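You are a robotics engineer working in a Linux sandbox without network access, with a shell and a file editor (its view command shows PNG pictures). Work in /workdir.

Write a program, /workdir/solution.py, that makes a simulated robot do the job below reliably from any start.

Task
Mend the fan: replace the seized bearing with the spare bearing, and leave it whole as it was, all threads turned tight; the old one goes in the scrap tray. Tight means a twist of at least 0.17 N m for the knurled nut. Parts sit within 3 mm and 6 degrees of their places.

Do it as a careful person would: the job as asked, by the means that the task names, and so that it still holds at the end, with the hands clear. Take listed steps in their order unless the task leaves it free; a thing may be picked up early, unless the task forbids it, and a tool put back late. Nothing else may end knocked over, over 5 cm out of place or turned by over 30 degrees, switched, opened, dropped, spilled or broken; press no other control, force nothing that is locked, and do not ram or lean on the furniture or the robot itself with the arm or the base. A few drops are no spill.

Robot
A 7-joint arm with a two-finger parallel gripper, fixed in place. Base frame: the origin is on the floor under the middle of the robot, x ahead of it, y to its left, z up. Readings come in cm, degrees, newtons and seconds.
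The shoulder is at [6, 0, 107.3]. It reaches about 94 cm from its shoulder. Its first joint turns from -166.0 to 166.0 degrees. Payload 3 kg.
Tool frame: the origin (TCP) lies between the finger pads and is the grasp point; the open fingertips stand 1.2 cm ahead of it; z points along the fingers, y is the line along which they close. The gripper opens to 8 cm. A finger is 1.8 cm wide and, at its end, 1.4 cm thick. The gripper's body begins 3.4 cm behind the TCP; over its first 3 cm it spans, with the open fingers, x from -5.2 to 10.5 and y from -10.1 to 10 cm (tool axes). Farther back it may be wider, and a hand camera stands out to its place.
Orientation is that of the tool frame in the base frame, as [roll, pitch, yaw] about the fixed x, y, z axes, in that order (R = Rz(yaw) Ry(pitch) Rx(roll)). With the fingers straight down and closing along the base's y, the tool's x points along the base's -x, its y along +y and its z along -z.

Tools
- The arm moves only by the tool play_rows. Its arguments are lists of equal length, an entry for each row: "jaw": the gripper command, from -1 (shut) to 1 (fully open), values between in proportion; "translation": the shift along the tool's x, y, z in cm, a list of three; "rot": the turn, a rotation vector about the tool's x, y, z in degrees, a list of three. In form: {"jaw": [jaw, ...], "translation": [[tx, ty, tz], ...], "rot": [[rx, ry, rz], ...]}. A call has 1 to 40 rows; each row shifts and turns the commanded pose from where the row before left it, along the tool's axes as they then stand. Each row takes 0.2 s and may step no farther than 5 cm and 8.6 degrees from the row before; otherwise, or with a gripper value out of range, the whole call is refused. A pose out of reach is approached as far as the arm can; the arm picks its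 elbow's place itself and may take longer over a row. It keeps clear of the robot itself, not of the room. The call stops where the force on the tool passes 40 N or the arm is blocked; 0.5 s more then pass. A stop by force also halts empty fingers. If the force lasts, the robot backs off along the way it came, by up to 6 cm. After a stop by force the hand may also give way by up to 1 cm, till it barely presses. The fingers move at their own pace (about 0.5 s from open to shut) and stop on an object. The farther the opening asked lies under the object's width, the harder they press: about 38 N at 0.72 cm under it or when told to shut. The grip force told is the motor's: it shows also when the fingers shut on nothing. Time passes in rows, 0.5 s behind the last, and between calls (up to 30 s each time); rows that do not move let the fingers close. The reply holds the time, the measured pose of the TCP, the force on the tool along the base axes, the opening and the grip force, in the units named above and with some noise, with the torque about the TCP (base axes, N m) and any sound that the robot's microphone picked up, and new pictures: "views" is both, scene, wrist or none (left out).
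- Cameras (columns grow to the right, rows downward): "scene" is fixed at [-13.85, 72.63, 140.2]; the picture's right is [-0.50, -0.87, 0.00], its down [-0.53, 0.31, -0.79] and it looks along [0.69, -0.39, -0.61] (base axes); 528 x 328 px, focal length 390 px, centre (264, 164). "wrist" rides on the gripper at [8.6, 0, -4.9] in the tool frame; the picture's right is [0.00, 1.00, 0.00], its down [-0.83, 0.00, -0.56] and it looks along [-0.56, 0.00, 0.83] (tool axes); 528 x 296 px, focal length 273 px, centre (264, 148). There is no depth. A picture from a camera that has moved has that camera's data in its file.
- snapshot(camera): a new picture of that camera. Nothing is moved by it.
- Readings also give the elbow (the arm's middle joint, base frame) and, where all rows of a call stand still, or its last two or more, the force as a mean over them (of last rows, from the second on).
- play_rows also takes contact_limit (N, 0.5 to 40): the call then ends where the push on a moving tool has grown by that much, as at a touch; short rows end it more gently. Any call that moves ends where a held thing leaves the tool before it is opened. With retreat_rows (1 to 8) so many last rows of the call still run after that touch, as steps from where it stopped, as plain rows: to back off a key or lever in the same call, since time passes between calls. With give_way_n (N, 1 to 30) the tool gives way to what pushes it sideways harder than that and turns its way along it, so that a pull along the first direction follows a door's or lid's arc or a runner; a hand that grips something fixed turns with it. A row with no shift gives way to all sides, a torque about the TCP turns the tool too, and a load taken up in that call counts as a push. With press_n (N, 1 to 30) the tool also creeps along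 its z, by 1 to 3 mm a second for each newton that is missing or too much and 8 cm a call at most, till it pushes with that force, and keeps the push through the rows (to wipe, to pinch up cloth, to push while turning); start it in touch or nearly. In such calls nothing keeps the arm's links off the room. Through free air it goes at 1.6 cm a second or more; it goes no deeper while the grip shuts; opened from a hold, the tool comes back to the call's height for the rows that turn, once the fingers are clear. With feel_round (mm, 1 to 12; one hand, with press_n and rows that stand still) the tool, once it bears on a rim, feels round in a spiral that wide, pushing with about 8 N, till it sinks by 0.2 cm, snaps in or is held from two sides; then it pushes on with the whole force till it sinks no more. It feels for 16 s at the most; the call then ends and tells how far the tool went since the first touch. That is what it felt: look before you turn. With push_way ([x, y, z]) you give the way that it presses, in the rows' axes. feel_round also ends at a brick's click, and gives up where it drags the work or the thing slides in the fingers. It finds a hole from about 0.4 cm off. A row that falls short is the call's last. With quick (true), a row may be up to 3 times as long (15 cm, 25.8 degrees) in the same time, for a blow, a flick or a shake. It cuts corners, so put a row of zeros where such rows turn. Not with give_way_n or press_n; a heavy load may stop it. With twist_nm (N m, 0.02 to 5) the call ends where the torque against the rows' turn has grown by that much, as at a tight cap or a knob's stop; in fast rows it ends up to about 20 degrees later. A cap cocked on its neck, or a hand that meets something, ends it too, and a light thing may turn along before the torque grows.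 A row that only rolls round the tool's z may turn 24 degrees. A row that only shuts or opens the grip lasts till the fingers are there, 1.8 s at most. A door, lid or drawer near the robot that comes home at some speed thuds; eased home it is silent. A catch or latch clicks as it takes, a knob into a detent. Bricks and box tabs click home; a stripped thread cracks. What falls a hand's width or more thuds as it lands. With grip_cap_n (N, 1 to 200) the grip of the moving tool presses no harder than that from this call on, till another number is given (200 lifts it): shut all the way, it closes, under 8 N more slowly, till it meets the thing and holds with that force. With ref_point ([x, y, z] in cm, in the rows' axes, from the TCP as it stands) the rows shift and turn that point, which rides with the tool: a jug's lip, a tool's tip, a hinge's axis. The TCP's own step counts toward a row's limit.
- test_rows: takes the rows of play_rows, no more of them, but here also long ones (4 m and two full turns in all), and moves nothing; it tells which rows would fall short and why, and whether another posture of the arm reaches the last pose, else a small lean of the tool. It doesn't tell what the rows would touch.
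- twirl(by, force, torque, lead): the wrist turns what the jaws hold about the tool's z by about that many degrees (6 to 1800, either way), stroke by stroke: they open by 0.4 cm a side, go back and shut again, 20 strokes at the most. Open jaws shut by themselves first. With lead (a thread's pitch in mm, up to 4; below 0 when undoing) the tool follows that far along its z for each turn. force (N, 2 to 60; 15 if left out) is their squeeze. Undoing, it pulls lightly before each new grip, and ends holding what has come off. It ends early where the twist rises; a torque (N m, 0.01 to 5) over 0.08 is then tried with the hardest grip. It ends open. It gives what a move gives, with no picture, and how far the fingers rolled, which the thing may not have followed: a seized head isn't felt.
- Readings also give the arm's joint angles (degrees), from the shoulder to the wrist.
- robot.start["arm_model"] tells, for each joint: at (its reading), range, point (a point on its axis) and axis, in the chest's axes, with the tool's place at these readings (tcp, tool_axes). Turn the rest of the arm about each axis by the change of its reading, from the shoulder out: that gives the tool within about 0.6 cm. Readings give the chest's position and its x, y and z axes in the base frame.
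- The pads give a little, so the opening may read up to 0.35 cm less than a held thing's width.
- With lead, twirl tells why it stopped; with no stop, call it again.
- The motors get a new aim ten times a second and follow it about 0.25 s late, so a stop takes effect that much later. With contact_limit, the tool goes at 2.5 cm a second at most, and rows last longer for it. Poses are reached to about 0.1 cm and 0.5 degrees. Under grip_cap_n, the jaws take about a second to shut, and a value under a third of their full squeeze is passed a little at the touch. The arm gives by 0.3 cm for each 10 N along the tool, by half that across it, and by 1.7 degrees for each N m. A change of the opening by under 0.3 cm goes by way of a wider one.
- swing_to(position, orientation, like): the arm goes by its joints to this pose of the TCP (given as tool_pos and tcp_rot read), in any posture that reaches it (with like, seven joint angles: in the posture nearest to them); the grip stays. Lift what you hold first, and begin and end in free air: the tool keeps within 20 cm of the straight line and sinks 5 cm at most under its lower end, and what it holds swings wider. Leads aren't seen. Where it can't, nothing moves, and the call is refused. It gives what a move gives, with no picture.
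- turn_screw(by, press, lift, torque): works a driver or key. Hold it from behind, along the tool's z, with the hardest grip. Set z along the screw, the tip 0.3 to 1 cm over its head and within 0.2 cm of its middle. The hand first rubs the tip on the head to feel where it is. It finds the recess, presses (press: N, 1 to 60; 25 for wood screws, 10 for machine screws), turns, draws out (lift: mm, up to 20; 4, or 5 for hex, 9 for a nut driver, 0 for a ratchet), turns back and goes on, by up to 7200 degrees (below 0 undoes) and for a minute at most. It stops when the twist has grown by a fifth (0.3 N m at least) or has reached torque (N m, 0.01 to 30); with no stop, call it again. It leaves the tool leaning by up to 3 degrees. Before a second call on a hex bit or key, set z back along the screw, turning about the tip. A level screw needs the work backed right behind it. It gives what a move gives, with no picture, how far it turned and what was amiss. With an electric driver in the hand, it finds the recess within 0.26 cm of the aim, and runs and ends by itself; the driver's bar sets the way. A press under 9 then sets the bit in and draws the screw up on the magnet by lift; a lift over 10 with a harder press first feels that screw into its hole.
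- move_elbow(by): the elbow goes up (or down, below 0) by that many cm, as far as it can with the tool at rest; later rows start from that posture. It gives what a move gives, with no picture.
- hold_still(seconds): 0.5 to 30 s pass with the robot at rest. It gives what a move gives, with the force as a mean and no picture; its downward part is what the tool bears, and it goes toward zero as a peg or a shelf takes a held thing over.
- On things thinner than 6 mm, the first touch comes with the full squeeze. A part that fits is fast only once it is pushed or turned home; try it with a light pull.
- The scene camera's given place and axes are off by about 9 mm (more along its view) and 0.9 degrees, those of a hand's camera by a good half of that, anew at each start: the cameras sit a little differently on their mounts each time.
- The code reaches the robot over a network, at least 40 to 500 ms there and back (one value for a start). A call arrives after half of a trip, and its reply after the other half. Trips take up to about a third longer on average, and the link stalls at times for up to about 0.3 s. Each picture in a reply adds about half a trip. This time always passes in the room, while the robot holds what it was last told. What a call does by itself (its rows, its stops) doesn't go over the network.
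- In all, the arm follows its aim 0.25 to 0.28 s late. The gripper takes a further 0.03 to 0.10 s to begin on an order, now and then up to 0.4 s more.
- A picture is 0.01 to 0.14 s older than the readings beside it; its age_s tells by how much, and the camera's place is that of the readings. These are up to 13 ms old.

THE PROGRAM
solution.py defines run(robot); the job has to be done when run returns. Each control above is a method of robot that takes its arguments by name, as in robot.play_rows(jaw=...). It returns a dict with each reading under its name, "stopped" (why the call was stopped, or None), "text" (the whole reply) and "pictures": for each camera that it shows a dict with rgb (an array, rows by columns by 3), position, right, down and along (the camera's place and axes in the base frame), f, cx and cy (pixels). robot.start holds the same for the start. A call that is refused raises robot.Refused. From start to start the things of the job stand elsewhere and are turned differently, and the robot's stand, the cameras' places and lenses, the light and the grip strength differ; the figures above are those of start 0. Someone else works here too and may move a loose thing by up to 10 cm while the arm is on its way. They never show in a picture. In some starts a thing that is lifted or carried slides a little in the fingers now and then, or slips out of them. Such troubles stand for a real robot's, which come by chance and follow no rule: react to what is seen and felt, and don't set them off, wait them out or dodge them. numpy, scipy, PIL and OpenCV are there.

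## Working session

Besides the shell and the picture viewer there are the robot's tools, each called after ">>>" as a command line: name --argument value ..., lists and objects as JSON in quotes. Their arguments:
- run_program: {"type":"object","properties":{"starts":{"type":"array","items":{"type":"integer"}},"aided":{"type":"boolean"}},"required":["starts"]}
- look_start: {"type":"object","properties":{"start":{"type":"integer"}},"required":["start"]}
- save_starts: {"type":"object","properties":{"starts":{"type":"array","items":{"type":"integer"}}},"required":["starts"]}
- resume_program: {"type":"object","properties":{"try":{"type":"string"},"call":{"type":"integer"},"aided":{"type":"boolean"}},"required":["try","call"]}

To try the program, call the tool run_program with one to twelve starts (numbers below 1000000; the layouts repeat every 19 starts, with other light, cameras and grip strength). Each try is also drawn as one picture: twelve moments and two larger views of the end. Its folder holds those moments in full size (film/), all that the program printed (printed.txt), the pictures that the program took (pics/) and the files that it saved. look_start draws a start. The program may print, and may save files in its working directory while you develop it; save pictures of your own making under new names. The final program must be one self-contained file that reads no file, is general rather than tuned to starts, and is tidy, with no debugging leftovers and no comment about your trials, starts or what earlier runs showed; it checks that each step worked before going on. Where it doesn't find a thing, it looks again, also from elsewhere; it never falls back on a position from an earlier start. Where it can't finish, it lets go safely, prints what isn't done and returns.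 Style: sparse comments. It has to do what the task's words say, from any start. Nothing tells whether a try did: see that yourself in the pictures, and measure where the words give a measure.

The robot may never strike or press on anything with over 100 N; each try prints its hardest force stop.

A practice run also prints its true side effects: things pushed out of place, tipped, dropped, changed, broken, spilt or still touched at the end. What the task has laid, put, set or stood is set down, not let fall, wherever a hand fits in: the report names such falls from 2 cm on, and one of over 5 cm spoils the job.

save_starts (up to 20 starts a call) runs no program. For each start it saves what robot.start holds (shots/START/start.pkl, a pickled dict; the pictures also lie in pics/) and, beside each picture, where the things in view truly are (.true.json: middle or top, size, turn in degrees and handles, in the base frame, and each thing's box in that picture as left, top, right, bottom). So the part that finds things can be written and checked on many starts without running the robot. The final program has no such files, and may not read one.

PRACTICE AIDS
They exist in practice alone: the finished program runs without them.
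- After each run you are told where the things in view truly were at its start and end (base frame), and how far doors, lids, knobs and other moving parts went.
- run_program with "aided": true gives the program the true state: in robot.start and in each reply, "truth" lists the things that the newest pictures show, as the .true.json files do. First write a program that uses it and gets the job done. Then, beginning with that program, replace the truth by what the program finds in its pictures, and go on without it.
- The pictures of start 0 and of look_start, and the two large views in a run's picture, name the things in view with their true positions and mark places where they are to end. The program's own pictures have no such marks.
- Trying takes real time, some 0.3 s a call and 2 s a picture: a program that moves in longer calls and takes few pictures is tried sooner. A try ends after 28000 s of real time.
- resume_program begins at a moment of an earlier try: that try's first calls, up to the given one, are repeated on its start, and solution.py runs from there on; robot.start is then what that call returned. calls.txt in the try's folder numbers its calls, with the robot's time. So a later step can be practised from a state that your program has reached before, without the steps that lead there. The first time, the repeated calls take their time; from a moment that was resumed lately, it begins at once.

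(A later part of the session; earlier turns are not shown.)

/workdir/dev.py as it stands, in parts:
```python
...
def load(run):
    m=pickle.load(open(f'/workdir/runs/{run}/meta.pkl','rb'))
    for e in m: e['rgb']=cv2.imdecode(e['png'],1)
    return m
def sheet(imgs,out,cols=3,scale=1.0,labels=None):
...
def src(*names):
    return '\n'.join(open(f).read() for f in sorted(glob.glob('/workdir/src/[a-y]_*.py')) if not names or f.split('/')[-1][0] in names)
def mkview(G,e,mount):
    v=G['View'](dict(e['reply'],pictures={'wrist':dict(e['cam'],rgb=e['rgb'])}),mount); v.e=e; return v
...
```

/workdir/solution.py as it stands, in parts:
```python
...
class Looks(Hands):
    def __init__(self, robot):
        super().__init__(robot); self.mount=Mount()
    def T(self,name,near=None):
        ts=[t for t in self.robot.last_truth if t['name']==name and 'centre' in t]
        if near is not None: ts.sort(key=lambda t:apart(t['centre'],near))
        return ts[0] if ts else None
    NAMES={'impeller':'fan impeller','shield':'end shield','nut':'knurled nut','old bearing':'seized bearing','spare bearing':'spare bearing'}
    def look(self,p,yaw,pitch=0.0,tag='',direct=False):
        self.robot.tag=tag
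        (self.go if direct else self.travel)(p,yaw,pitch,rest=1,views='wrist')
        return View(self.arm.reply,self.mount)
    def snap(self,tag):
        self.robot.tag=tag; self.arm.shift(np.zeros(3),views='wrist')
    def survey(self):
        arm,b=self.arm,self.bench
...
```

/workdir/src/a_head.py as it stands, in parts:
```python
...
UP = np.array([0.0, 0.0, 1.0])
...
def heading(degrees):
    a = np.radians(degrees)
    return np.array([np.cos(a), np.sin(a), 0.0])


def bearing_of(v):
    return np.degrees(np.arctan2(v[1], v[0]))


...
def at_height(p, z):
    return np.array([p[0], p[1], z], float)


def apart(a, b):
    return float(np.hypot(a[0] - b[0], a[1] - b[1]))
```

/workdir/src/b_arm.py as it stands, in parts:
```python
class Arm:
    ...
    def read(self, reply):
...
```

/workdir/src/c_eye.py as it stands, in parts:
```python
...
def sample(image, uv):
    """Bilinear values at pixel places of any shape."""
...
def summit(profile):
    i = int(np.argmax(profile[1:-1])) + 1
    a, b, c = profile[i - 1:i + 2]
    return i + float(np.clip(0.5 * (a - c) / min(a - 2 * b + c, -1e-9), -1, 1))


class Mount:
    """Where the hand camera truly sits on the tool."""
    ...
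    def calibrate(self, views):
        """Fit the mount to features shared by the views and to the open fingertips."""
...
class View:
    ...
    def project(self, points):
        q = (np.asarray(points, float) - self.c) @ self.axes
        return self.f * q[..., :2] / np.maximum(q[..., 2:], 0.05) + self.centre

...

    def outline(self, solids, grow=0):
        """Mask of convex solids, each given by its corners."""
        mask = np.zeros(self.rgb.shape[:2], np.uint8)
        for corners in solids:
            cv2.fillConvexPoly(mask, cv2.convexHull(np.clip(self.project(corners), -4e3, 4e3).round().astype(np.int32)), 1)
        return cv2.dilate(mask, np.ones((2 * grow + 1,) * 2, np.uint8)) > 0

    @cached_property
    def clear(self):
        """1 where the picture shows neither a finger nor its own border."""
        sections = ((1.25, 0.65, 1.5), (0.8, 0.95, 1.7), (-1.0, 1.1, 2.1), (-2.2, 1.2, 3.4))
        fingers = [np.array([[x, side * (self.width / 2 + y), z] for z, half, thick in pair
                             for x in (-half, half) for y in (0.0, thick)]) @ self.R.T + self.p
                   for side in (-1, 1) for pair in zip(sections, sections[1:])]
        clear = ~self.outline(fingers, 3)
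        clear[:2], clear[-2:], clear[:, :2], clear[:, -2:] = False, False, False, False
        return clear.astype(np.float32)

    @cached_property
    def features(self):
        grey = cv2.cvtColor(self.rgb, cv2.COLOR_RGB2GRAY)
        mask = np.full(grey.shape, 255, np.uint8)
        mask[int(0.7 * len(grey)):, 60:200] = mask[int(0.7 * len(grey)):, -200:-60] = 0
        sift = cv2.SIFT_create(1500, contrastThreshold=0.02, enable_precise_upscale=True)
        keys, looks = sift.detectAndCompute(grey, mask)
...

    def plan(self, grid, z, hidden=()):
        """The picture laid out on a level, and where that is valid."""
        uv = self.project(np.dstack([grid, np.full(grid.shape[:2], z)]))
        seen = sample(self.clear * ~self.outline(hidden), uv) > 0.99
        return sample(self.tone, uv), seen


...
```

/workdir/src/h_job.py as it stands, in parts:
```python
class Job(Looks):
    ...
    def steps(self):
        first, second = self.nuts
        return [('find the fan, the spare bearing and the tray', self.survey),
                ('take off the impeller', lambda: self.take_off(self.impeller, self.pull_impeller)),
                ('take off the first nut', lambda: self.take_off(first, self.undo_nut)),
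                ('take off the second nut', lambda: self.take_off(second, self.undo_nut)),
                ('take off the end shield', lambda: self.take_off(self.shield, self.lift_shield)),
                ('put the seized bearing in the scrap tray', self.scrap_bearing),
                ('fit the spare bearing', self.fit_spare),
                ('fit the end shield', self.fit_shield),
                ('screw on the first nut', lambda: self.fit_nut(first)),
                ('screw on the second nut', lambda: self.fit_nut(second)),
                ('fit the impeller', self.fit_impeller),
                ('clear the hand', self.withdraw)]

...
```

View /workdir/v/a.png

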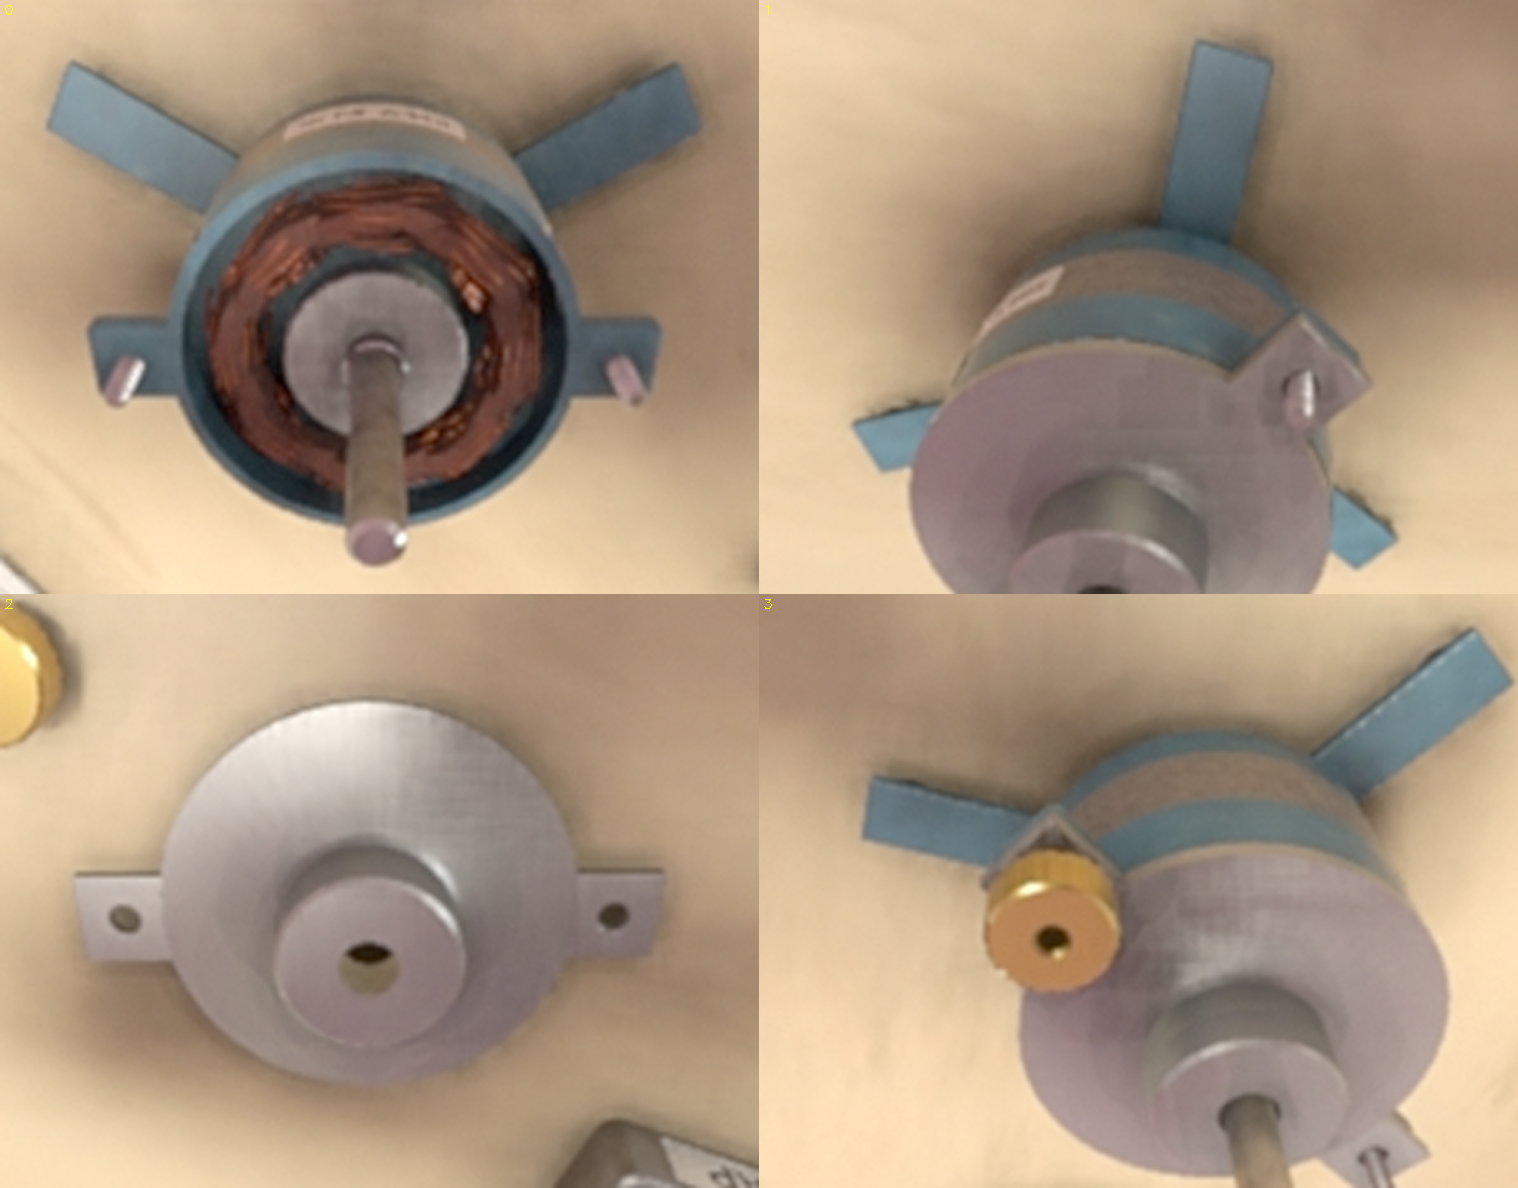

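```bash
cd /workdir && cat > src/d_shape.py <<'E'


class Shape:
    """A thing made of upright drums and level bars, with further rings and lines drawn on it."""

    def __init__(self, drums=(), bars=(), rings=(), lines=()):
        self.drums = list(drums)  # x, radius, bottom, top
        self.bars = list(bars)  # direction, from, to, half width, bottom, top
        self.rings = list(rings)  # x, radius, height
        self.lines = [np.array(line, float) for line in lines]

    def carrying(self, other, x, z):
        return Shape(self.drums + [(a + x, r, low + z, high + z) for a, r, low, high in other.drums],
                     self.bars + [(*bar[:4], bar[4] + z, bar[5] + z) for bar in other.bars],
                     self.rings + [(a + x, r, h + z) for a, r, h in other.rings],
                     self.lines + [line + (x, 0.0, z) for line in other.lines])

    def edges(self, eye, spacing):
        """Points on the edges that are in sight from the eye, and the edges' directions there."""
        lines = list(self.lines)
        rings = self.rings + [(x, r, z) for x, r, *ends in self.drums for z in ends]
        for x, r, low, high in self.drums:
            way = eye[:2] - (x, 0.0)
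            spread = np.degrees(np.arccos(min(r / max(np.linalg.norm(way), 1e-6), 1.0)))
            for side in (-1, 1):
                foot = r * heading(bearing_of(way) + side * spread) + (x, 0.0, 0.0)
                lines.append(np.array([foot + low * UP, foot + high * UP]))
        for way, near, far, half, *ends in self.bars:
            lines += [np.array([(near, -half, z), (far, -half, z), (far, half, z), (near, half, z)]) @ turn('z', way).T
                      for z in ends]
        points, ways = [], []
        for x, r, z in rings:
            a = np.linspace(0, 2 * np.pi, max(8, int(2 * np.pi * r / spacing)), endpoint=False)
            points.append(np.c_[x + r * np.cos(a), r * np.sin(a), np.full(len(a), z)])
            ways.append(np.c_[-np.sin(a), np.cos(a), np.zeros(len(a))])
        for a, b in (pair for line in lines for pair in zip(line, line[1:])):
            n = max(1, int(np.linalg.norm(b - a) / spacing))
            points.append(a + np.outer((np.arange(n) + 0.5) / n, b - a))
            ways.append(np.tile((b - a) / np.linalg.norm(b - a), (n, 1)))
        points, ways = np.concatenate(points), np.concatenate(ways)
        shown = ~self.hides(points, eye)
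        return points[shown], ways[shown]

    def hides(self, points, eye, skin=0.04):
        rays = eye - points
        rays[np.abs(rays) < 1e-6] = 1e-6
        hidden = np.zeros(len(points), bool)
        for x, r, low, high in self.drums:
            enter, leave = np.sort([(low + skin - points[:, 2]) / rays[:, 2], (high - skin - points[:, 2]) / rays[:, 2]], 0)
            off, enter = points[:, :2] - (x, 0.0), np.maximum(enter, 0.0)
            nearest = np.clip(-np.sum(off * rays[:, :2], 1) / np.sum(rays[:, :2] ** 2, 1), enter, leave)
            hidden |= (enter < leave) & (np.hypot(*(off + nearest[:, None] * rays[:, :2]).T) < r - skin)
        for way, near, far, half, low, high in self.bars:
            axes = turn('z', way)
            sides = np.array([(near + skin, skin - half, low + skin), (far - skin, half - skin, high - skin)])
            enter, leave = np.sort((sides[:, None] - points @ axes) / (rays @ axes), 0)
            hidden |= np.maximum(enter.max(1), 0.0) < leave.min(1)
        return hidden


class Pose:
    """Where a shape stands, and how well the pictures bear that out (0 to 1)."""

    def __init__(self, p, R=0.0, score=0.0):
        self.p = np.array(p, float)
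        self.R = turn('z', R) if np.isscalar(R) else R
        self.score = score

    @property
    def turn(self):
        return bearing_of(self.R[:, 0])

    @property
    def tilt(self):
        return np.degrees(np.arccos(np.clip(self.R[2, 2], -1.0, 1.0)))


def edge_hits(shape, pose, view, reach, hidden):
    """For points of the shape's edges: how they move with the pose, and the picture's edges beside them."""
    eye = (view.c - pose.p) @ pose.R
    points, ways = shape.edges(eye, 3.0 * np.linalg.norm(eye) / view.f)
    points, ways = points @ pose.R.T + pose.p, ways @ pose.R.T
    uv = view.project(points)
    seen = sample(view.clear * ~view.outline(hidden) if hidden else view.clear, uv) > 0.99 if len(uv) else []
    points, ways, uv = points[seen], ways[seen], uv[seen]
    if len(uv) < 5:
        return None
    along = view.project(points + 0.01 * ways) - uv
    along /= np.linalg.norm(along, axis=1, keepdims=True) + 1e-12
    normal = along[:, ::-1] * (1, -1)
    q = (points - view.c) @ view.axes
    moves = (view.f / q[:, 2:] * np.c_[normal, -np.sum(normal * q[:, :2], 1) / q[:, 2]]) @ view.axes.T
    steps = np.arange(-reach - 1.0, reach + 1.1)
    places = uv[:, None] + steps[:, None] * normal[:, None]
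    gx, gy = (sample(g, places) for g in view.slopes)
    across, aside = (np.sum((gx * d[:, :1, None] + gy * d[:, 1:, None]) ** 2, -1) for d in (normal, along))
    a, b, c = np.sqrt(across[:, :-2]), np.sqrt(across[:, 1:-1]), np.sqrt(across[:, 2:])
    clarity = np.maximum(across - 3.0 * aside, 0.0) / (across + aside + view.faint ** 2)
    offsets = steps[1:-1] + np.clip(0.5 * (a - c) / np.minimum(a - 2 * b + c, -1e-9), -0.5, 0.5)
    return np.c_[moves, np.radians(np.cross(points - pose.p, moves))], offsets, clarity[:, 1:-1] * (b >= a) * (b > c)


def fit(shape, views, pose, slack, reaches=(6, 3, 2), hidden=(), frame=np.eye(3)):
    """Slide the shape onto the pictures' edges. slack: how far it may go along and about the frame's axes."""
    span = np.kron(np.eye(2), frame) * slack
    gone = np.zeros(6)
    for reach in reaches:
        hits = [hit for hit in (edge_hits(shape, pose, view, reach, hidden) for view in views) if hit]
        if not hits:
            return Pose(pose.p, pose.R)
        moves, offsets, clarity = (np.concatenate(part) for part in zip(*hits))
        moves, step = moves @ span, np.zeros(6)
        for width in np.geomspace(reach / 2.0, max(reach / 5.0, 0.7), 6):
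            weights = clarity * np.exp(-0.5 * ((offsets - (moves @ step)[:, None]) / width) ** 2)
            weights /= (weights.sum(1, keepdims=True) + 0.2) * 4.0 * width ** 2
            step = np.linalg.solve(moves.T @ (moves * weights.sum(1, keepdims=True)) + np.eye(6),
                                   moves.T @ np.sum(weights * offsets, 1) - gone)
        gone += step
        score = np.mean(np.max(clarity * np.exp(-0.5 * (offsets - (moves @ step)[:, None]) ** 2), 1))
        step = span @ step
        pose = Pose(pose.p + step[:3], Rotation.from_rotvec(step[3:], degrees=True).as_matrix() @ pose.R, score)
    return pose
E
python3 - <<'E'
import re
s=open('/workdir/src/c_eye.py').read()
s=s.replace('''    def plan(self, grid, z, hidden=()):''','''    @cached_property
    def slopes(self):
        return slopes(self.tone, 0.8)

    @cached_property
    def faint(self):
        """The slope of an edge that just stands out from the picture's noise."""
        return 0.012 + 2.0 * np.percentile(np.sqrt(sum(np.sum(g ** 2, -1) for g in self.slopes)), 30)

    def plan(self, grid, z, hidden=()):''')
open('/workdir/src/c_eye.py','w').write(s)
E
cat >> dev.py <<'E'
FULL=['022_start1']+[f'023_start{s}' for s in (38,40,41,43,46,49,51,52,54,56)]
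def views(G,run):
    m=load(run); mt=G['Mount'](); mt.x=pickle.load(open(f'/workdir/runs/{run}/mount.pkl','rb'))
    return [mkview(G,e,mt) for e in m]
def tr(v,name,near=None):
    ts=[t for t in v.e['reply'].get('truth',[]) if t['name']==name and 'centre' in t]
    if near is not None: ts.sort(key=lambda t:np.hypot(t['centre'][0]-near[0],t['centre'][1]-near[1]))
    return ts[0] if ts else None
def overlay(shape,pose,v,S=3,size=(520,420),gamma=0.7,centre=None):
    eye=(v.c-pose.p)@pose.R
    P,_=shape.edges(eye,2.5*np.linalg.norm(eye)/v.f); uv=v.project(P@pose.R.T+pose.p)
    c=(uv.min(0)+uv.max(0))/2 if centre is None else np.array(centre)
    M=np.array([[S,0,size[0]/2-S*c[0]],[0,S,size[1]/2-S*c[1]]])
    im=cv2.warpAffine(((v.rgb/255.)**gamma*255).astype(np.uint8),M,size,flags=cv2.INTER_CUBIC)
    for q in uv@M[:,:2].T+M[:,2]: cv2.circle(im,(int(q[0]*8),int(q[1]*8)),8,(0,255,0),-1,cv2.LINE_AA,3)
    return im
E
cat > v/m0.py <<'E'
def motor_shape(R=4.5,top=6.2,inner=4.1,leg=9.3,legw=0.9,legz0=0.0,legz1=0.4,ear=6.3,earw=0.9,earz0=5.4,stud=0.25,studtop=8.4,shaft=0.5,tip=12.6,rot=2.0,rotz=6.3,base=0.4,open_=True):
    return Shape(drums=[(0,R,base,top),(0,shaft,rotz,tip),(5.3,stud,top,studtop),(-5.3,stud,top,studtop)]+([(0,rot,top-.3,rotz)] if open_ else []),
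       bars=[(a,4.0,leg,legw,legz0,legz1) for a in (90,210,330)]+[(a,4.2,ear,earw,earz0,top) for a in (0,180)],
       rings=[(0,inner,top)] if open_ else [])
def shield_shape(R=4.5,rim=0.3,boss=1.9,b0=1.1,top=2.6,ear=6.3,earw=0.9,earz=0.4,hole=0.6,eh=0.3):
    return Shape(drums=[(0,R,0,rim),(0,boss,b0,top)],bars=[(a,4.2,ear,earw,0,earz) for a in (0,180)],rings=[(0,hole,top),(5.3,eh,earz),(-5.3,eh,earz)])
def nut_shape(R=1.12,k0=0.7,top=1.7,col=0.65,hole=0.3):
    return Shape(drums=[(0,R,k0,top),(0,col,0,k0)],rings=[(0,hole,top)])
def bearing_shape(R=1.5,top=0.9,a=1.22,b=0.75,c=0.5):
    return Shape(drums=[(0,R,0,top)],rings=[(0,a,top),(0,b,top),(0,c,top)])
E
cat > v/s3.py <<'E'
import sys,time; sys.path.insert(0,'/workdir')
from dev import *
exec(src('a','c','d')); exec(open('v/m0.py').read())
V=views(globals(),'023_start38'); ims=[]
def mp(v):
    t=tr(v,'exhaust fan motor'); return Pose(at_height(np.array(t['centre'])-1.78*heading(t['yaw']+90),74),t['yaw'])
for i,sh in ((28,motor_shape()),(45,motor_shape(open_=False).carrying(shield_shape(),0,6.2).carrying(nut_shape(),5.3,6.6)),(19,motor_shape(open_=False).carrying(shield_shape(),0,6.2).carrying(nut_shape(),-5.3,6.6))):
    t0=time.time(); p0=mp(V[i]); p=fit(sh,[V[i]],p0,(.5,.5,0,0,0,3)); print(p.p-p0.p,p.turn-p0.turn,p.score,V[i].faint,time.time()-t0); ims.append(overlay(sh,p,V[i],3.6,(780,640)))
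t=tr(V[33],'end shield'); p=fit(shield_shape(),[V[33]],Pose(at_height(t['centre'],74),t['yaw']),(.5,.5,0,0,0,3)); print(p.p,t,p.score); ims.append(overlay(shield_shape(),p,V[33],4,(780,640)))
sheet(ims,'v/a.png',2)
E
python3 v/s3.py
```

```text
[ 0.   -0.05  0.  ] 0.8757746800224435 0.4668598720890949 0.020632852 0.0536956787109375
[0.11 0.07 0.  ] -0.1549175002179055 0.4768890770721251 0.021116212 0.06376409530639648
[-0.02 -0.06  0.  ] -1.2862607977668077 0.46047384812377506 0.020441819 0.06622624397277832
[34.96 45.41 74.  ] {'name': 'end shield', 'centre': [34.9, 45.4, 75.3], 'size': [12.6, 9.0, 2.6], 'yaw': -22.0, 'tilt': 0, 'foot_top_z': [74.0, 76.6]} 0.6568590770522412
```

View /workdir/v/a.png

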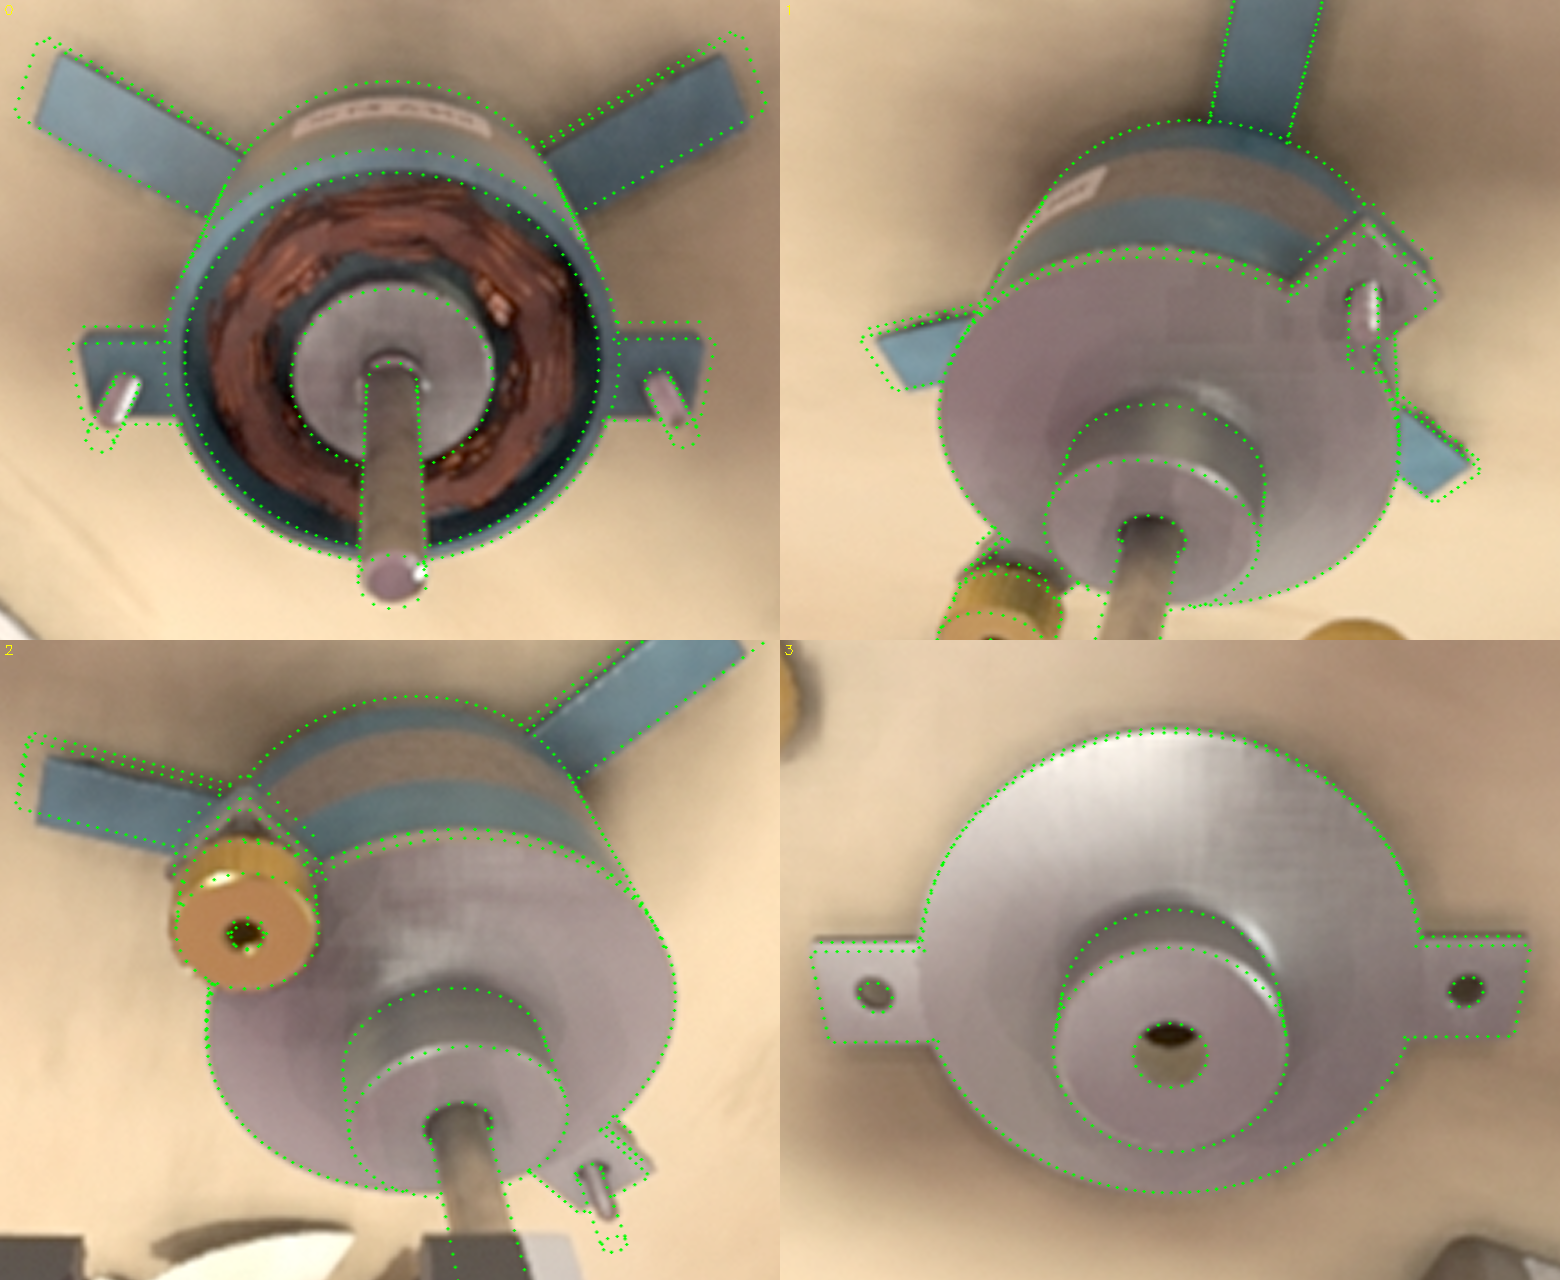

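```bash
cd /workdir && cat > v/m0.py <<'E'
D=dict(R=4.45,top=6.2,inner=4.05,leg=8.85,legw=0.85,legz0=0.0,legz1=0.3,ear=6.2,earw=0.85,earz0=5.6,eartop=6.2,stud=0.25,studx=5.3,studtop=7.9,shaft=0.48,tip=12.5,rot=2.0,rotz=6.4,base=0.4,band0=1.8,band1=4.0,
 sR=4.5,srim=0.3,boss=1.9,b0=1.1,stop=2.6,sear=6.3,searw=0.9,searz=0.4,hole=0.6,eh=0.3,
 nR=1.12,k0=0.7,ntop=1.7,col=0.65,nhole=0.3,
 bR=1.5,btop=0.9,ba=1.22,bb=0.75,bc=0.5)
def motor_shape(d,open_=True):
    return Shape(drums=[(0,d['R'],d['base'],d['top']),(0,d['shaft'],6.2,d['tip'])]+[(s*d['studx'],d['stud'],d['eartop'],d['studtop']) for s in (1,-1)],
       bars=[(a,4.0,d['leg'],d['legw'],d['legz0'],d['legz1']) for a in (90,210,330)]+[(a,4.2,d['ear'],d['earw'],d['earz0'],d['eartop']) for a in (0,180)],
       rings=[(0,d['R'],d['band0']),(0,d['R'],d['band1'])]+([(0,d['inner'],d['top']),(0,d['rot'],d['rotz'])] if open_ else []))
def shield_shape(d):
    return Shape(drums=[(0,d['sR'],0,d['srim']),(0,d['boss'],d['b0'],d['stop'])],bars=[(a,4.2,d['sear'],d['searw'],0,d['searz']) for a in (0,180)],rings=[(0,d['hole'],d['stop']),(5.3,d['eh'],d['searz']),(-5.3,d['eh'],d['searz'])])
def nut_shape(d):
    return Shape(drums=[(0,d['nR'],d['k0'],d['ntop']),(0,d['col'],0,d['k0'])],rings=[(0,d['nhole'],d['ntop'])])
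def bearing_shape(d):
    return Shape(drums=[(0,d['bR'],0,d['btop'])],rings=[(0,d['ba'],d['btop']),(0,d['bb'],d['btop']),(0,d['bc'],d['btop'])])
def assembly(d,st):
    on=[s for s in st if s[1] in('fan',)]; kinds=[s[0] for s in on]
    sh=motor_shape(d,'shield' not in kinds)
    if 'shield' in kinds: sh=sh.carrying(shield_shape(d),0,6.2)
    elif 'spare bearing' in kinds: sh=sh.carrying(bearing_shape(d),0,6.6)
    elif 'old bearing' in kinds: sh=sh.carrying(Shape(drums=[(0,1.5,0,.9)]),0,6.6)
    for s in on:
        if s[0]=='nut': sh=sh.carrying(nut_shape(d),5.3*s[2],6.6)
    return sh
def mp(v):
    t=tr(v,'exhaust fan motor'); return t and Pose(at_height(np.array(t['centre'])-1.78*heading(t['yaw']+90),74),t['yaw'])
E
cat > v/s4.py <<'E'
import sys,time; sys.path.insert(0,'/workdir')
from dev import *
exec(src('a','c','d')); exec(open('v/m0.py').read())
items=[]
for r in FULL[:8]:
    V=views(globals(),r)
    for v in V:
        st=v.e['state']; tag=v.e['tag']
        if not st: continue
        if tag in('motor','nut on') and st[0][1]!='fan' and not any(s[1]=='loose' for s in st) and mp(v): items.append(['m',v,mp(v),lambda d,st=st:assembly(d,st)])
        for k,name,f in (('shield','end shield',shield_shape),('nut','knurled nut',nut_shape),('spare bearing','spare bearing',bearing_shape)):
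            if tag in('table '+k,'gripped '+k):
                t=tr(v,name,v.p)
                if t and apart(t['centre'],v.p)<3 and t['tilt']<3 and t['foot_top_z'][0]<74.1: items.append([k,v,Pose(at_height(t['centre'],74),t['yaw']),f])
items=[it for i,it in enumerate(items) if it[0]!='m' or i%2]
print(len(items))
def val(it,d):
    h=edge_hits(it[3](d),it[2],it[1],2,())
    if h is None: return 0
    return np.sum(np.max(h[2]*np.exp(-.5*(h[1]/.7)**2),1)-.25)
groups={'m':'R top inner leg legw legz1 ear earw earz0 eartop stud studx studtop shaft tip rot rotz base band0 band1'.split(),'shield':'sR srim boss b0 stop sear searw searz hole eh'.split(),'nut':'nR k0 ntop col nhole'.split(),'spare bearing':'bR btop ba bb bc'.split()}
for rnd in range(3):
    for it in items: it[2]=fit(it[3](D),[it[1]],it[2],(.5,.5,0,0,0,3))
    for g,keys in groups.items():
        its=[it for it in items if it[0]==g]
        if g=='m': its=its[rnd%2::2]
        for k in keys:
            w=(.5,.2,.12)[rnd]*(2 if k in('band0','band1','base','earz0','k0','b0') else 1 if k in 'top leg studtop tip rotz eartop legz1 srim searz ntop btop stop'.split() else .5)
            xs=D[k]+np.linspace(-w,w,9); ys=np.array([sum(val(it,dict(D,**{k:x})) for it in its) for x in xs])
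            if k in('top','ntop','btop','stop','studx','eartop'): 
                if rnd==2: print(k,np.interp(summit(ys),range(9),xs))
                continue
            D[k]=round(float(np.interp(summit(ys),range(9),xs)),2)
    print(rnd,{g:round(np.mean([it[2].score for it in items if it[0]==g]),3) for g in groups},D)
pickle.dump(D,open('v/D.pkl','wb'))
E
time python3 v/s4.py
```

```text
Traceback (most recent call last):
  File "/workdir/v/s4.py", line 6, in <module>
    V=views(globals(),r)
  File "/workdir/dev.py", line 35, in views
    m=load(run); mt=G['Mount'](); mt.x=pickle.load(open(f'/workdir/runs/{run}/mount.pkl','rb'))
                                                   ~~~~^^^^^^^^^^^^^^^^^^^^^^^^^^^^^^^^^^^^^^^
FileNotFoundError: [Errno 2] No such file or directory: '/workdir/runs/022_start1/mount.pkl'

real	0m0.795s
user	0m0.933s
sys	0m0.064s
```

```bash
cd /workdir && python3 - <<'E'
import sys; sys.path.insert(0,'/workdir')
from dev import *
exec(src('a','c'))
m=load('022_start1'); mt=Mount(); V=[mkview(globals(),e,mt) for e in m if e['tag'] in('','pan','over','fan')]; mt.calibrate(V); print(mt.x); pickle.dump(mt.x,open('runs/022_start1/mount.pkl','wb'))
E
time python3 v/s4.py
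```

```text
[ 9.18 -0.4  -5.62  0.22  0.37  0.53]Traceback (most recent call last):
  File "/workdir/v/s4.py", line 8, in <module>
    st=v.e['state']; tag=v.e['tag']
       ~~~^^^^^^^^^
KeyError: 'state'

real	0m0.791s
user	0m0.915s
sys	0m0.080s
```

```bash
cd /workdir && sed -i "s/st=v.e\['state'\]/st=v.e.get('state')/; s/FULL\[:8\]/FULL[1:9]/" v/s4.py && time python3 v/s4.py
```

```text
97
0 {'m': np.float64(0.513), 'shield': np.float64(0.604), 'nut': np.float64(0.563), 'spare bearing': np.float64(0.693)} {'R': 4.49, 'top': 6.2, 'inner': 4.16, 'leg': 8.86, 'legw': 0.8, 'legz0': 0.0, 'legz1': 0.23, 'ear': 6.1, 'earw': 0.9, 'earz0': 6.08, 'eartop': 6.2, 'stud': 0.24, 'studx': 5.3, 'studtop': 7.68, 'shaft': 0.49, 'tip': 12.48, 'rot': 2.11, 'rotz': 6.34, 'base': 0.82, 'band0': 0.8, 'band1': 3.99, 'sR': 4.51, 'srim': 0.36, 'boss': 1.8, 'b0': 0.57, 'stop': 2.6, 'sear': 6.29, 'searw': 0.98, 'searz': 0.38, 'hole': 0.6, 'eh': 0.31, 'nR': 1.13, 'k0': 0.69, 'ntop': 1.7, 'col': 0.44, 'nhole': 0.27, 'bR': 1.5, 'btop': 0.9, 'ba': 1.22, 'bb': 0.79, 'bc': 0.51}
1 {'m': np.float64(0.568), 'shield': np.float64(0.648), 'nut': np.float64(0.661), 'spare bearing': np.float64(0.727)} {'R': 4.5, 'top': 6.2, 'inner': 4.16, 'leg': 8.9, 'legw': 0.77, 'legz0': 0.0, 'legz1': 0.2, 'ear': 6.13, 'earw': 0.93, 'earz0': 6.13, 'eartop': 6.2, 'stud': 0.25, 'studx': 5.3, 'studtop': 7.64, 'shaft': 0.49, 'tip': 12.46, 'rot': 2.1, 'rotz': 6.3, 'base': 0.87, 'band0': 0.87, 'band1': 3.89, 'sR': 4.51, 'srim': 0.37, 'boss': 1.8, 'b0': 0.75, 'stop': 2.6, 'sear': 6.3, 'searw': 1.0, 'searz': 0.37, 'hole': 0.6, 'eh': 0.33, 'nR': 1.14, 'k0': 0.7, 'ntop': 1.7, 'col': 0.44, 'nhole': 0.27, 'bR': 1.5, 'btop': 0.9, 'ba': 1.21, 'bb': 0.79, 'bc': 0.52}
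top 6.195995894571974
eartop 6.138692912076586
studx 5.318838577905487
stop 2.597279294595773
ntop 1.69638994808834
btop 0.8980918683856388
2 {'m': np.float64(0.567), 'shield': np.float64(0.667), 'nut': np.float64(0.677), 'spare bearing': np.float64(0.729)} {'R': 4.5, 'top': 6.2, 'inner': 4.16, 'leg': 8.91, 'legw': 0.75, 'legz0': 0.0, 'legz1': 0.18, 'ear': 6.11, 'earw': 0.95, 'earz0': 6.17, 'eartop': 6.2, 'stud': 0.26, 'studx': 5.3, 'studtop': 7.65, 'shaft': 0.49, 'tip': 12.45, 'rot': 2.1, 'rotz': 6.26, 'base': 0.84, 'band0': 0.86, 'band1': 3.84, 'sR': 4.51, 'srim': 0.38, 'boss': 1.8, 'b0': 0.75, 'stop': 2.6, 'sear': 6.31, 'searw': 1.01, 'searz': 0.36, 'hole': 0.6, 'eh': 0.32, 'nR': 1.15, 'k0': 0.72, 'ntop': 1.7, 'col': 0.45, 'nhole': 0.27, 'bR': 1.5, 'btop': 0.9, 'ba': 1.21, 'bb': 0.79, 'bc': 0.52}<string>:303: RuntimeWarning: invalid value encountered in divide

real	2m53.995s
user	2m50.535s
sys	0m3.605s
```

```bash
cd /workdir && cat > v/s5.py <<'E'
import sys,time; sys.path.insert(0,'/workdir')
from dev import *
exec(src('a','c','d')); exec(open('v/m0.py').read())
def imp_shape(a0=-30,a1=30,r0=1.85,r1=7.5,zi0=.2,zi1=1.4,zo0=0,zo1=2.0,b0=-30,b1=30,hub=1.85,top=3.2,hub0=0.):
    lines=[]
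    for k in range(5):
        A=72*k
        rim=[r1*heading(A+a)+z*UP for a,z in zip(np.linspace(a0,a1,7),np.linspace(zo0,zo1,7))]
        lines.append([r0*heading(A+b0)+zi0*UP]+rim+[r0*heading(A+b1)+zi1*UP])
    return Shape(drums=[(0,hub,hub0,top)],lines=lines)
if __name__=='__main__':
    V=views(globals(),'023_start38'); ims=[]
    for i in (15,48,51,52):
        v=V[i]; t=tr(v,'fan impeller'); p=Pose(at_height(t['centre'],t['foot_top_z'][0]),t['yaw']); print(t)
        ims.append(overlay(imp_shape(),p,v,(2.5,2.5,1.7,1.7)[len(ims)],(780,600)))
    sheet(ims,'v/a.png',2)
E
python3 v/s5.py
```

```text
{'name': 'fan impeller', 'centre': [55.3, 30.0, 86.2], 'size': [15.0, 14.9, 3.2], 'yaw': 10.0, 'tilt': 0, 'foot_top_z': [84.6, 87.8]}
{'name': 'fan impeller', 'centre': [70.8, 15.4, 75.6], 'size': [15.0, 14.9, 3.2], 'yaw': 2.0, 'tilt': 0, 'foot_top_z': [74.0, 77.2]}
{'name': 'fan impeller', 'centre': [74.2, 9.9, 75.6], 'size': [15.0, 14.9, 3.2], 'yaw': 2.0, 'tilt': 0, 'foot_top_z': [74.0, 77.2]}
{'name': 'fan impeller', 'centre': [55.4, 30.0, 90.7], 'size': [15.0, 14.9, 3.2], 'yaw': 10.0, 'tilt': 0, 'foot_top_z': [89.0, 92.4]}
```

View /workdir/v/a.png

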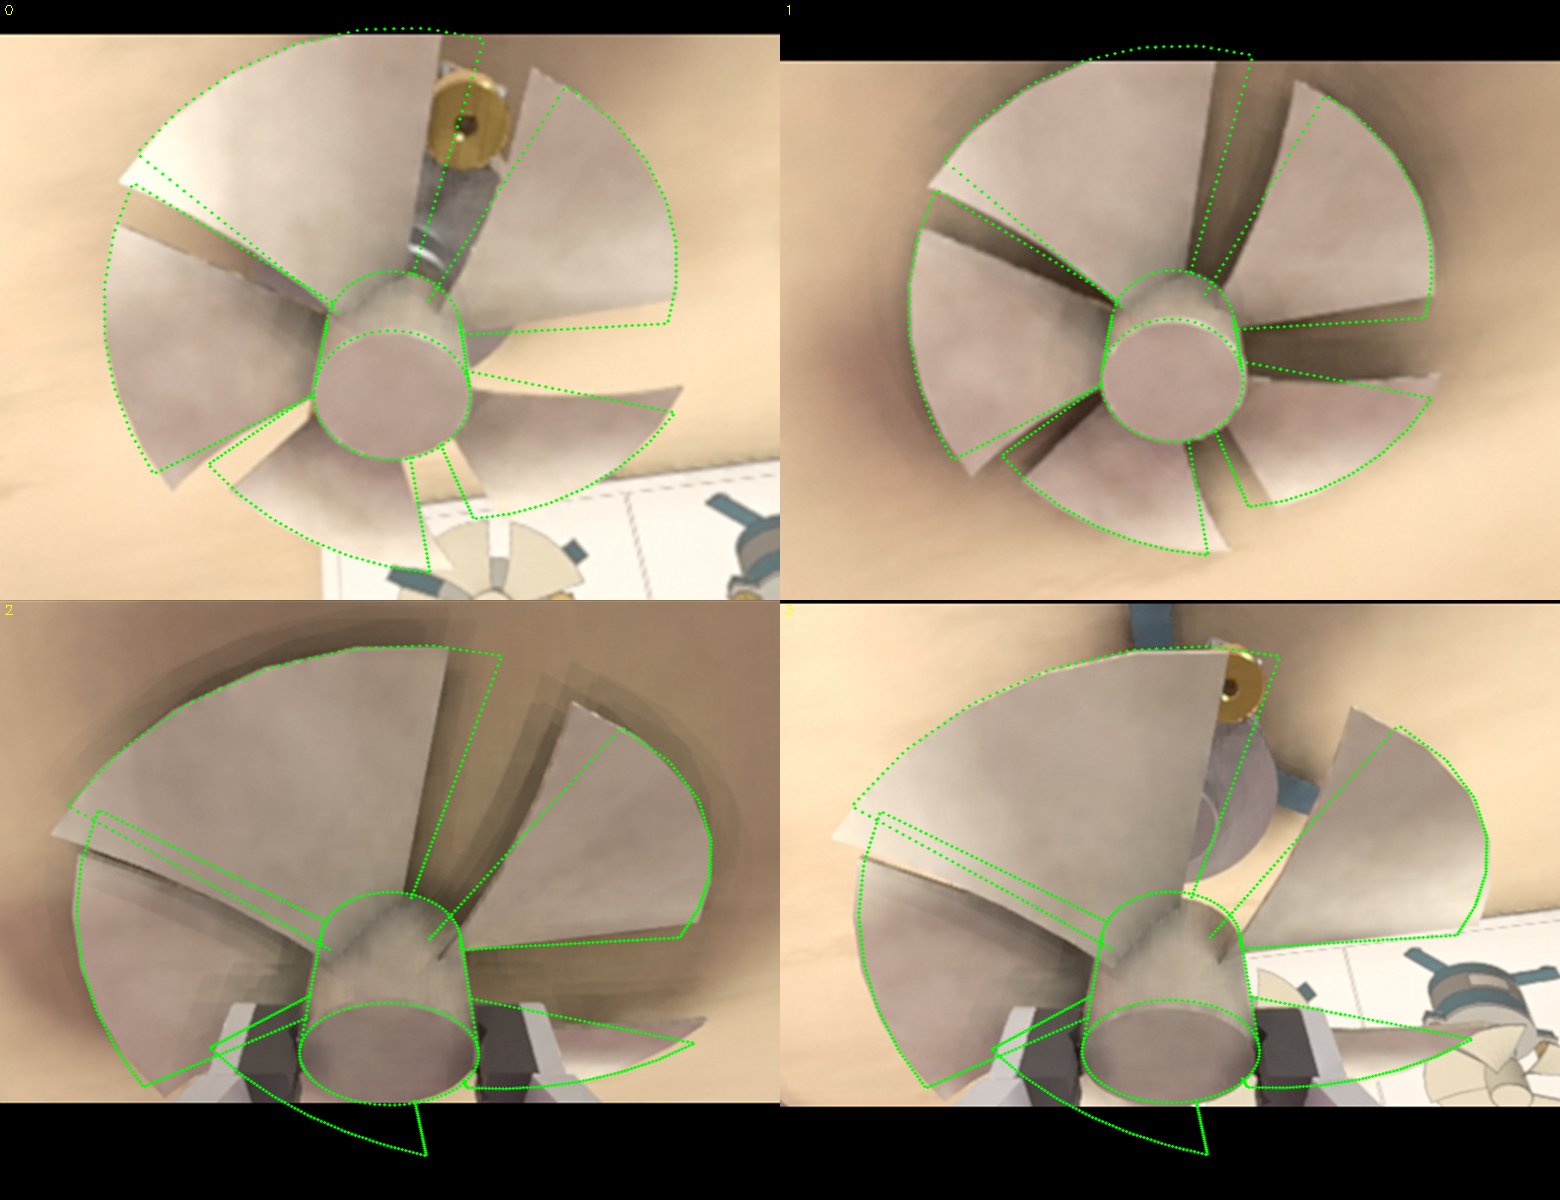

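```bash
cd /workdir && cat > v/s6.py <<'E'
import sys,time; sys.path.insert(0,'/workdir')
from dev import *
exec(src('a','c','d')); exec(open('v/m0.py').read())
B=dict(a0=-24,a1=34,am0=-23,am1=37,b0=-22,b1=42,r1=7.5,zo0=0.1,zo1=2.3,zom=1.1,zm0=.15,zm1=1.9,zi0=.2,zi1=1.4,hub=1.85,top=3.2,ht=1.75)
def imp(d):
    lines=[]
    zs=np.polyval(np.polyfit([0,.5,1],[d['zo0'],d['zom'],d['zo1']],2),np.linspace(0,1,5))
    pts=[(1.85,d['b0'],d['zi0']),(4.7,d['am0'],d['zm0'])]+[(d['r1'],a,z) for a,z in zip(np.linspace(d['a0'],d['a1'],5),zs)]+[(4.7,d['am1'],d['zm1']),(1.85,d['b1'],d['zi1'])]
    return Shape(drums=[(0,d['hub'],0,d['top'])],lines=[[r*heading(72*k+a)+z*UP for r,a,z in pts] for k in range(5)])
items=[]
for r in FULL[1:]:
    V=views(globals(),r); seen=set()
    for v in V:
        if v.e['tag'] in('fan','hub','table impeller','gripped impeller') and v.e['tag'] not in seen:
            t=tr(v,'fan impeller')
            if t and apart(t['centre'],v.p)<6: seen.add(v.e['tag']); items.append([v,Pose(at_height(t['centre'],t['foot_top_z'][0]),t['yaw'])])
items=items[::1]; print(len(items))
def val(it,sh,w):
    h=edge_hits(sh,it[1],it[0],int(2*w+1),())
    return np.mean(np.max(h[2]*np.exp(-.5*(h[1]/w)**2),1))
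for rnd,w in enumerate((3,2,1.2,.8,.8)):
    its=items[rnd%2::2]
    for k in B:
        if k in('top','ht'): continue
        s=w*(1.5 if k[0] in 'ab' else .04 if k in('r1','hub') else .12)
        xs=B[k]+np.linspace(-s,s,7); ys=np.array([sum(val(it,imp(dict(B,**{k:x})),w) for it in its) for x in xs])
        B[k]=round(float(np.interp(summit(ys),range(7),xs)),2)
    if rnd>0:
        for it in items: it[1]=fit(imp(B),[it[0]],it[1],(.3,.3,0,0,0,1),(3,2))
    print(rnd,np.mean([it[1].score for it in items]),B)
sheet([overlay(imp(B),it[1],it[0],s,(780,600)) for it,s in zip(items[:4],(3.5,2.5,2.5,1.7))],'v/a.png',2)
E
time python3 v/s6.py
```

```text
30
0 0.0 {'a0': -23.55, 'a1': 34.56, 'am0': -23.43, 'am1': 32.5, 'b0': -23.13, 'b1': 37.5, 'r1': 7.53, 'zo0': 0.46, 'zo1': 1.96, 'zom': 1.21, 'zm0': 0.51, 'zm1': 1.82, 'zi0': 0.34, 'zi1': 1.15, 'hub': 1.9, 'top': 3.2, 'ht': 1.75}
1 0.6000463210195967 {'a0': -22.94, 'a1': 34.74, 'am0': -23.28, 'am1': 30.05, 'b0': -23.29, 'b1': 34.5, 'r1': 7.52, 'zo0': 0.45, 'zo1': 1.96, 'zom': 1.22, 'zm0': 0.47, 'zm1': 1.94, 'zi0': 0.46, 'zi1': 1.39, 'hub': 1.87, 'top': 3.2, 'ht': 1.75}
2 0.6115035679381672 {'a0': -22.92, 'a1': 35.11, 'am0': -23.31, 'am1': 29.46, 'b0': -24.0, 'b1': 32.7, 'r1': 7.53, 'zo0': 0.49, 'zo1': 1.98, 'zom': 1.22, 'zm0': 0.5, 'zm1': 1.99, 'zi0': 0.45, 'zi1': 1.33, 'hub': 1.89, 'top': 3.2, 'ht': 1.75}
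3 0.622276586247052 {'a0': -22.97, 'a1': 35.24, 'am0': -23.19, 'am1': 29.23, 'b0': -23.56, 'b1': 31.59, 'r1': 7.51, 'zo0': 0.48, 'zo1': 1.96, 'zom': 1.24, 'zm0': 0.47, 'zm1': 1.98, 'zi0': 0.47, 'zi1': 1.43, 'hub': 1.89, 'top': 3.2, 'ht': 1.75}
4 0.6189312663700511 {'a0': -23.04, 'a1': 35.33, 'am0': -23.34, 'am1': 29.36, 'b0': -24.07, 'b1': 30.39, 'r1': 7.52, 'zo0': 0.5, 'zo1': 1.98, 'zom': 1.24, 'zm0': 0.49, 'zm1': 2.02, 'zi0': 0.46, 'zi1': 1.45, 'hub': 1.89, 'top': 3.2, 'ht': 1.75}
real	0m34.641s
user	0m33.781s
sys	0m1.065s
```

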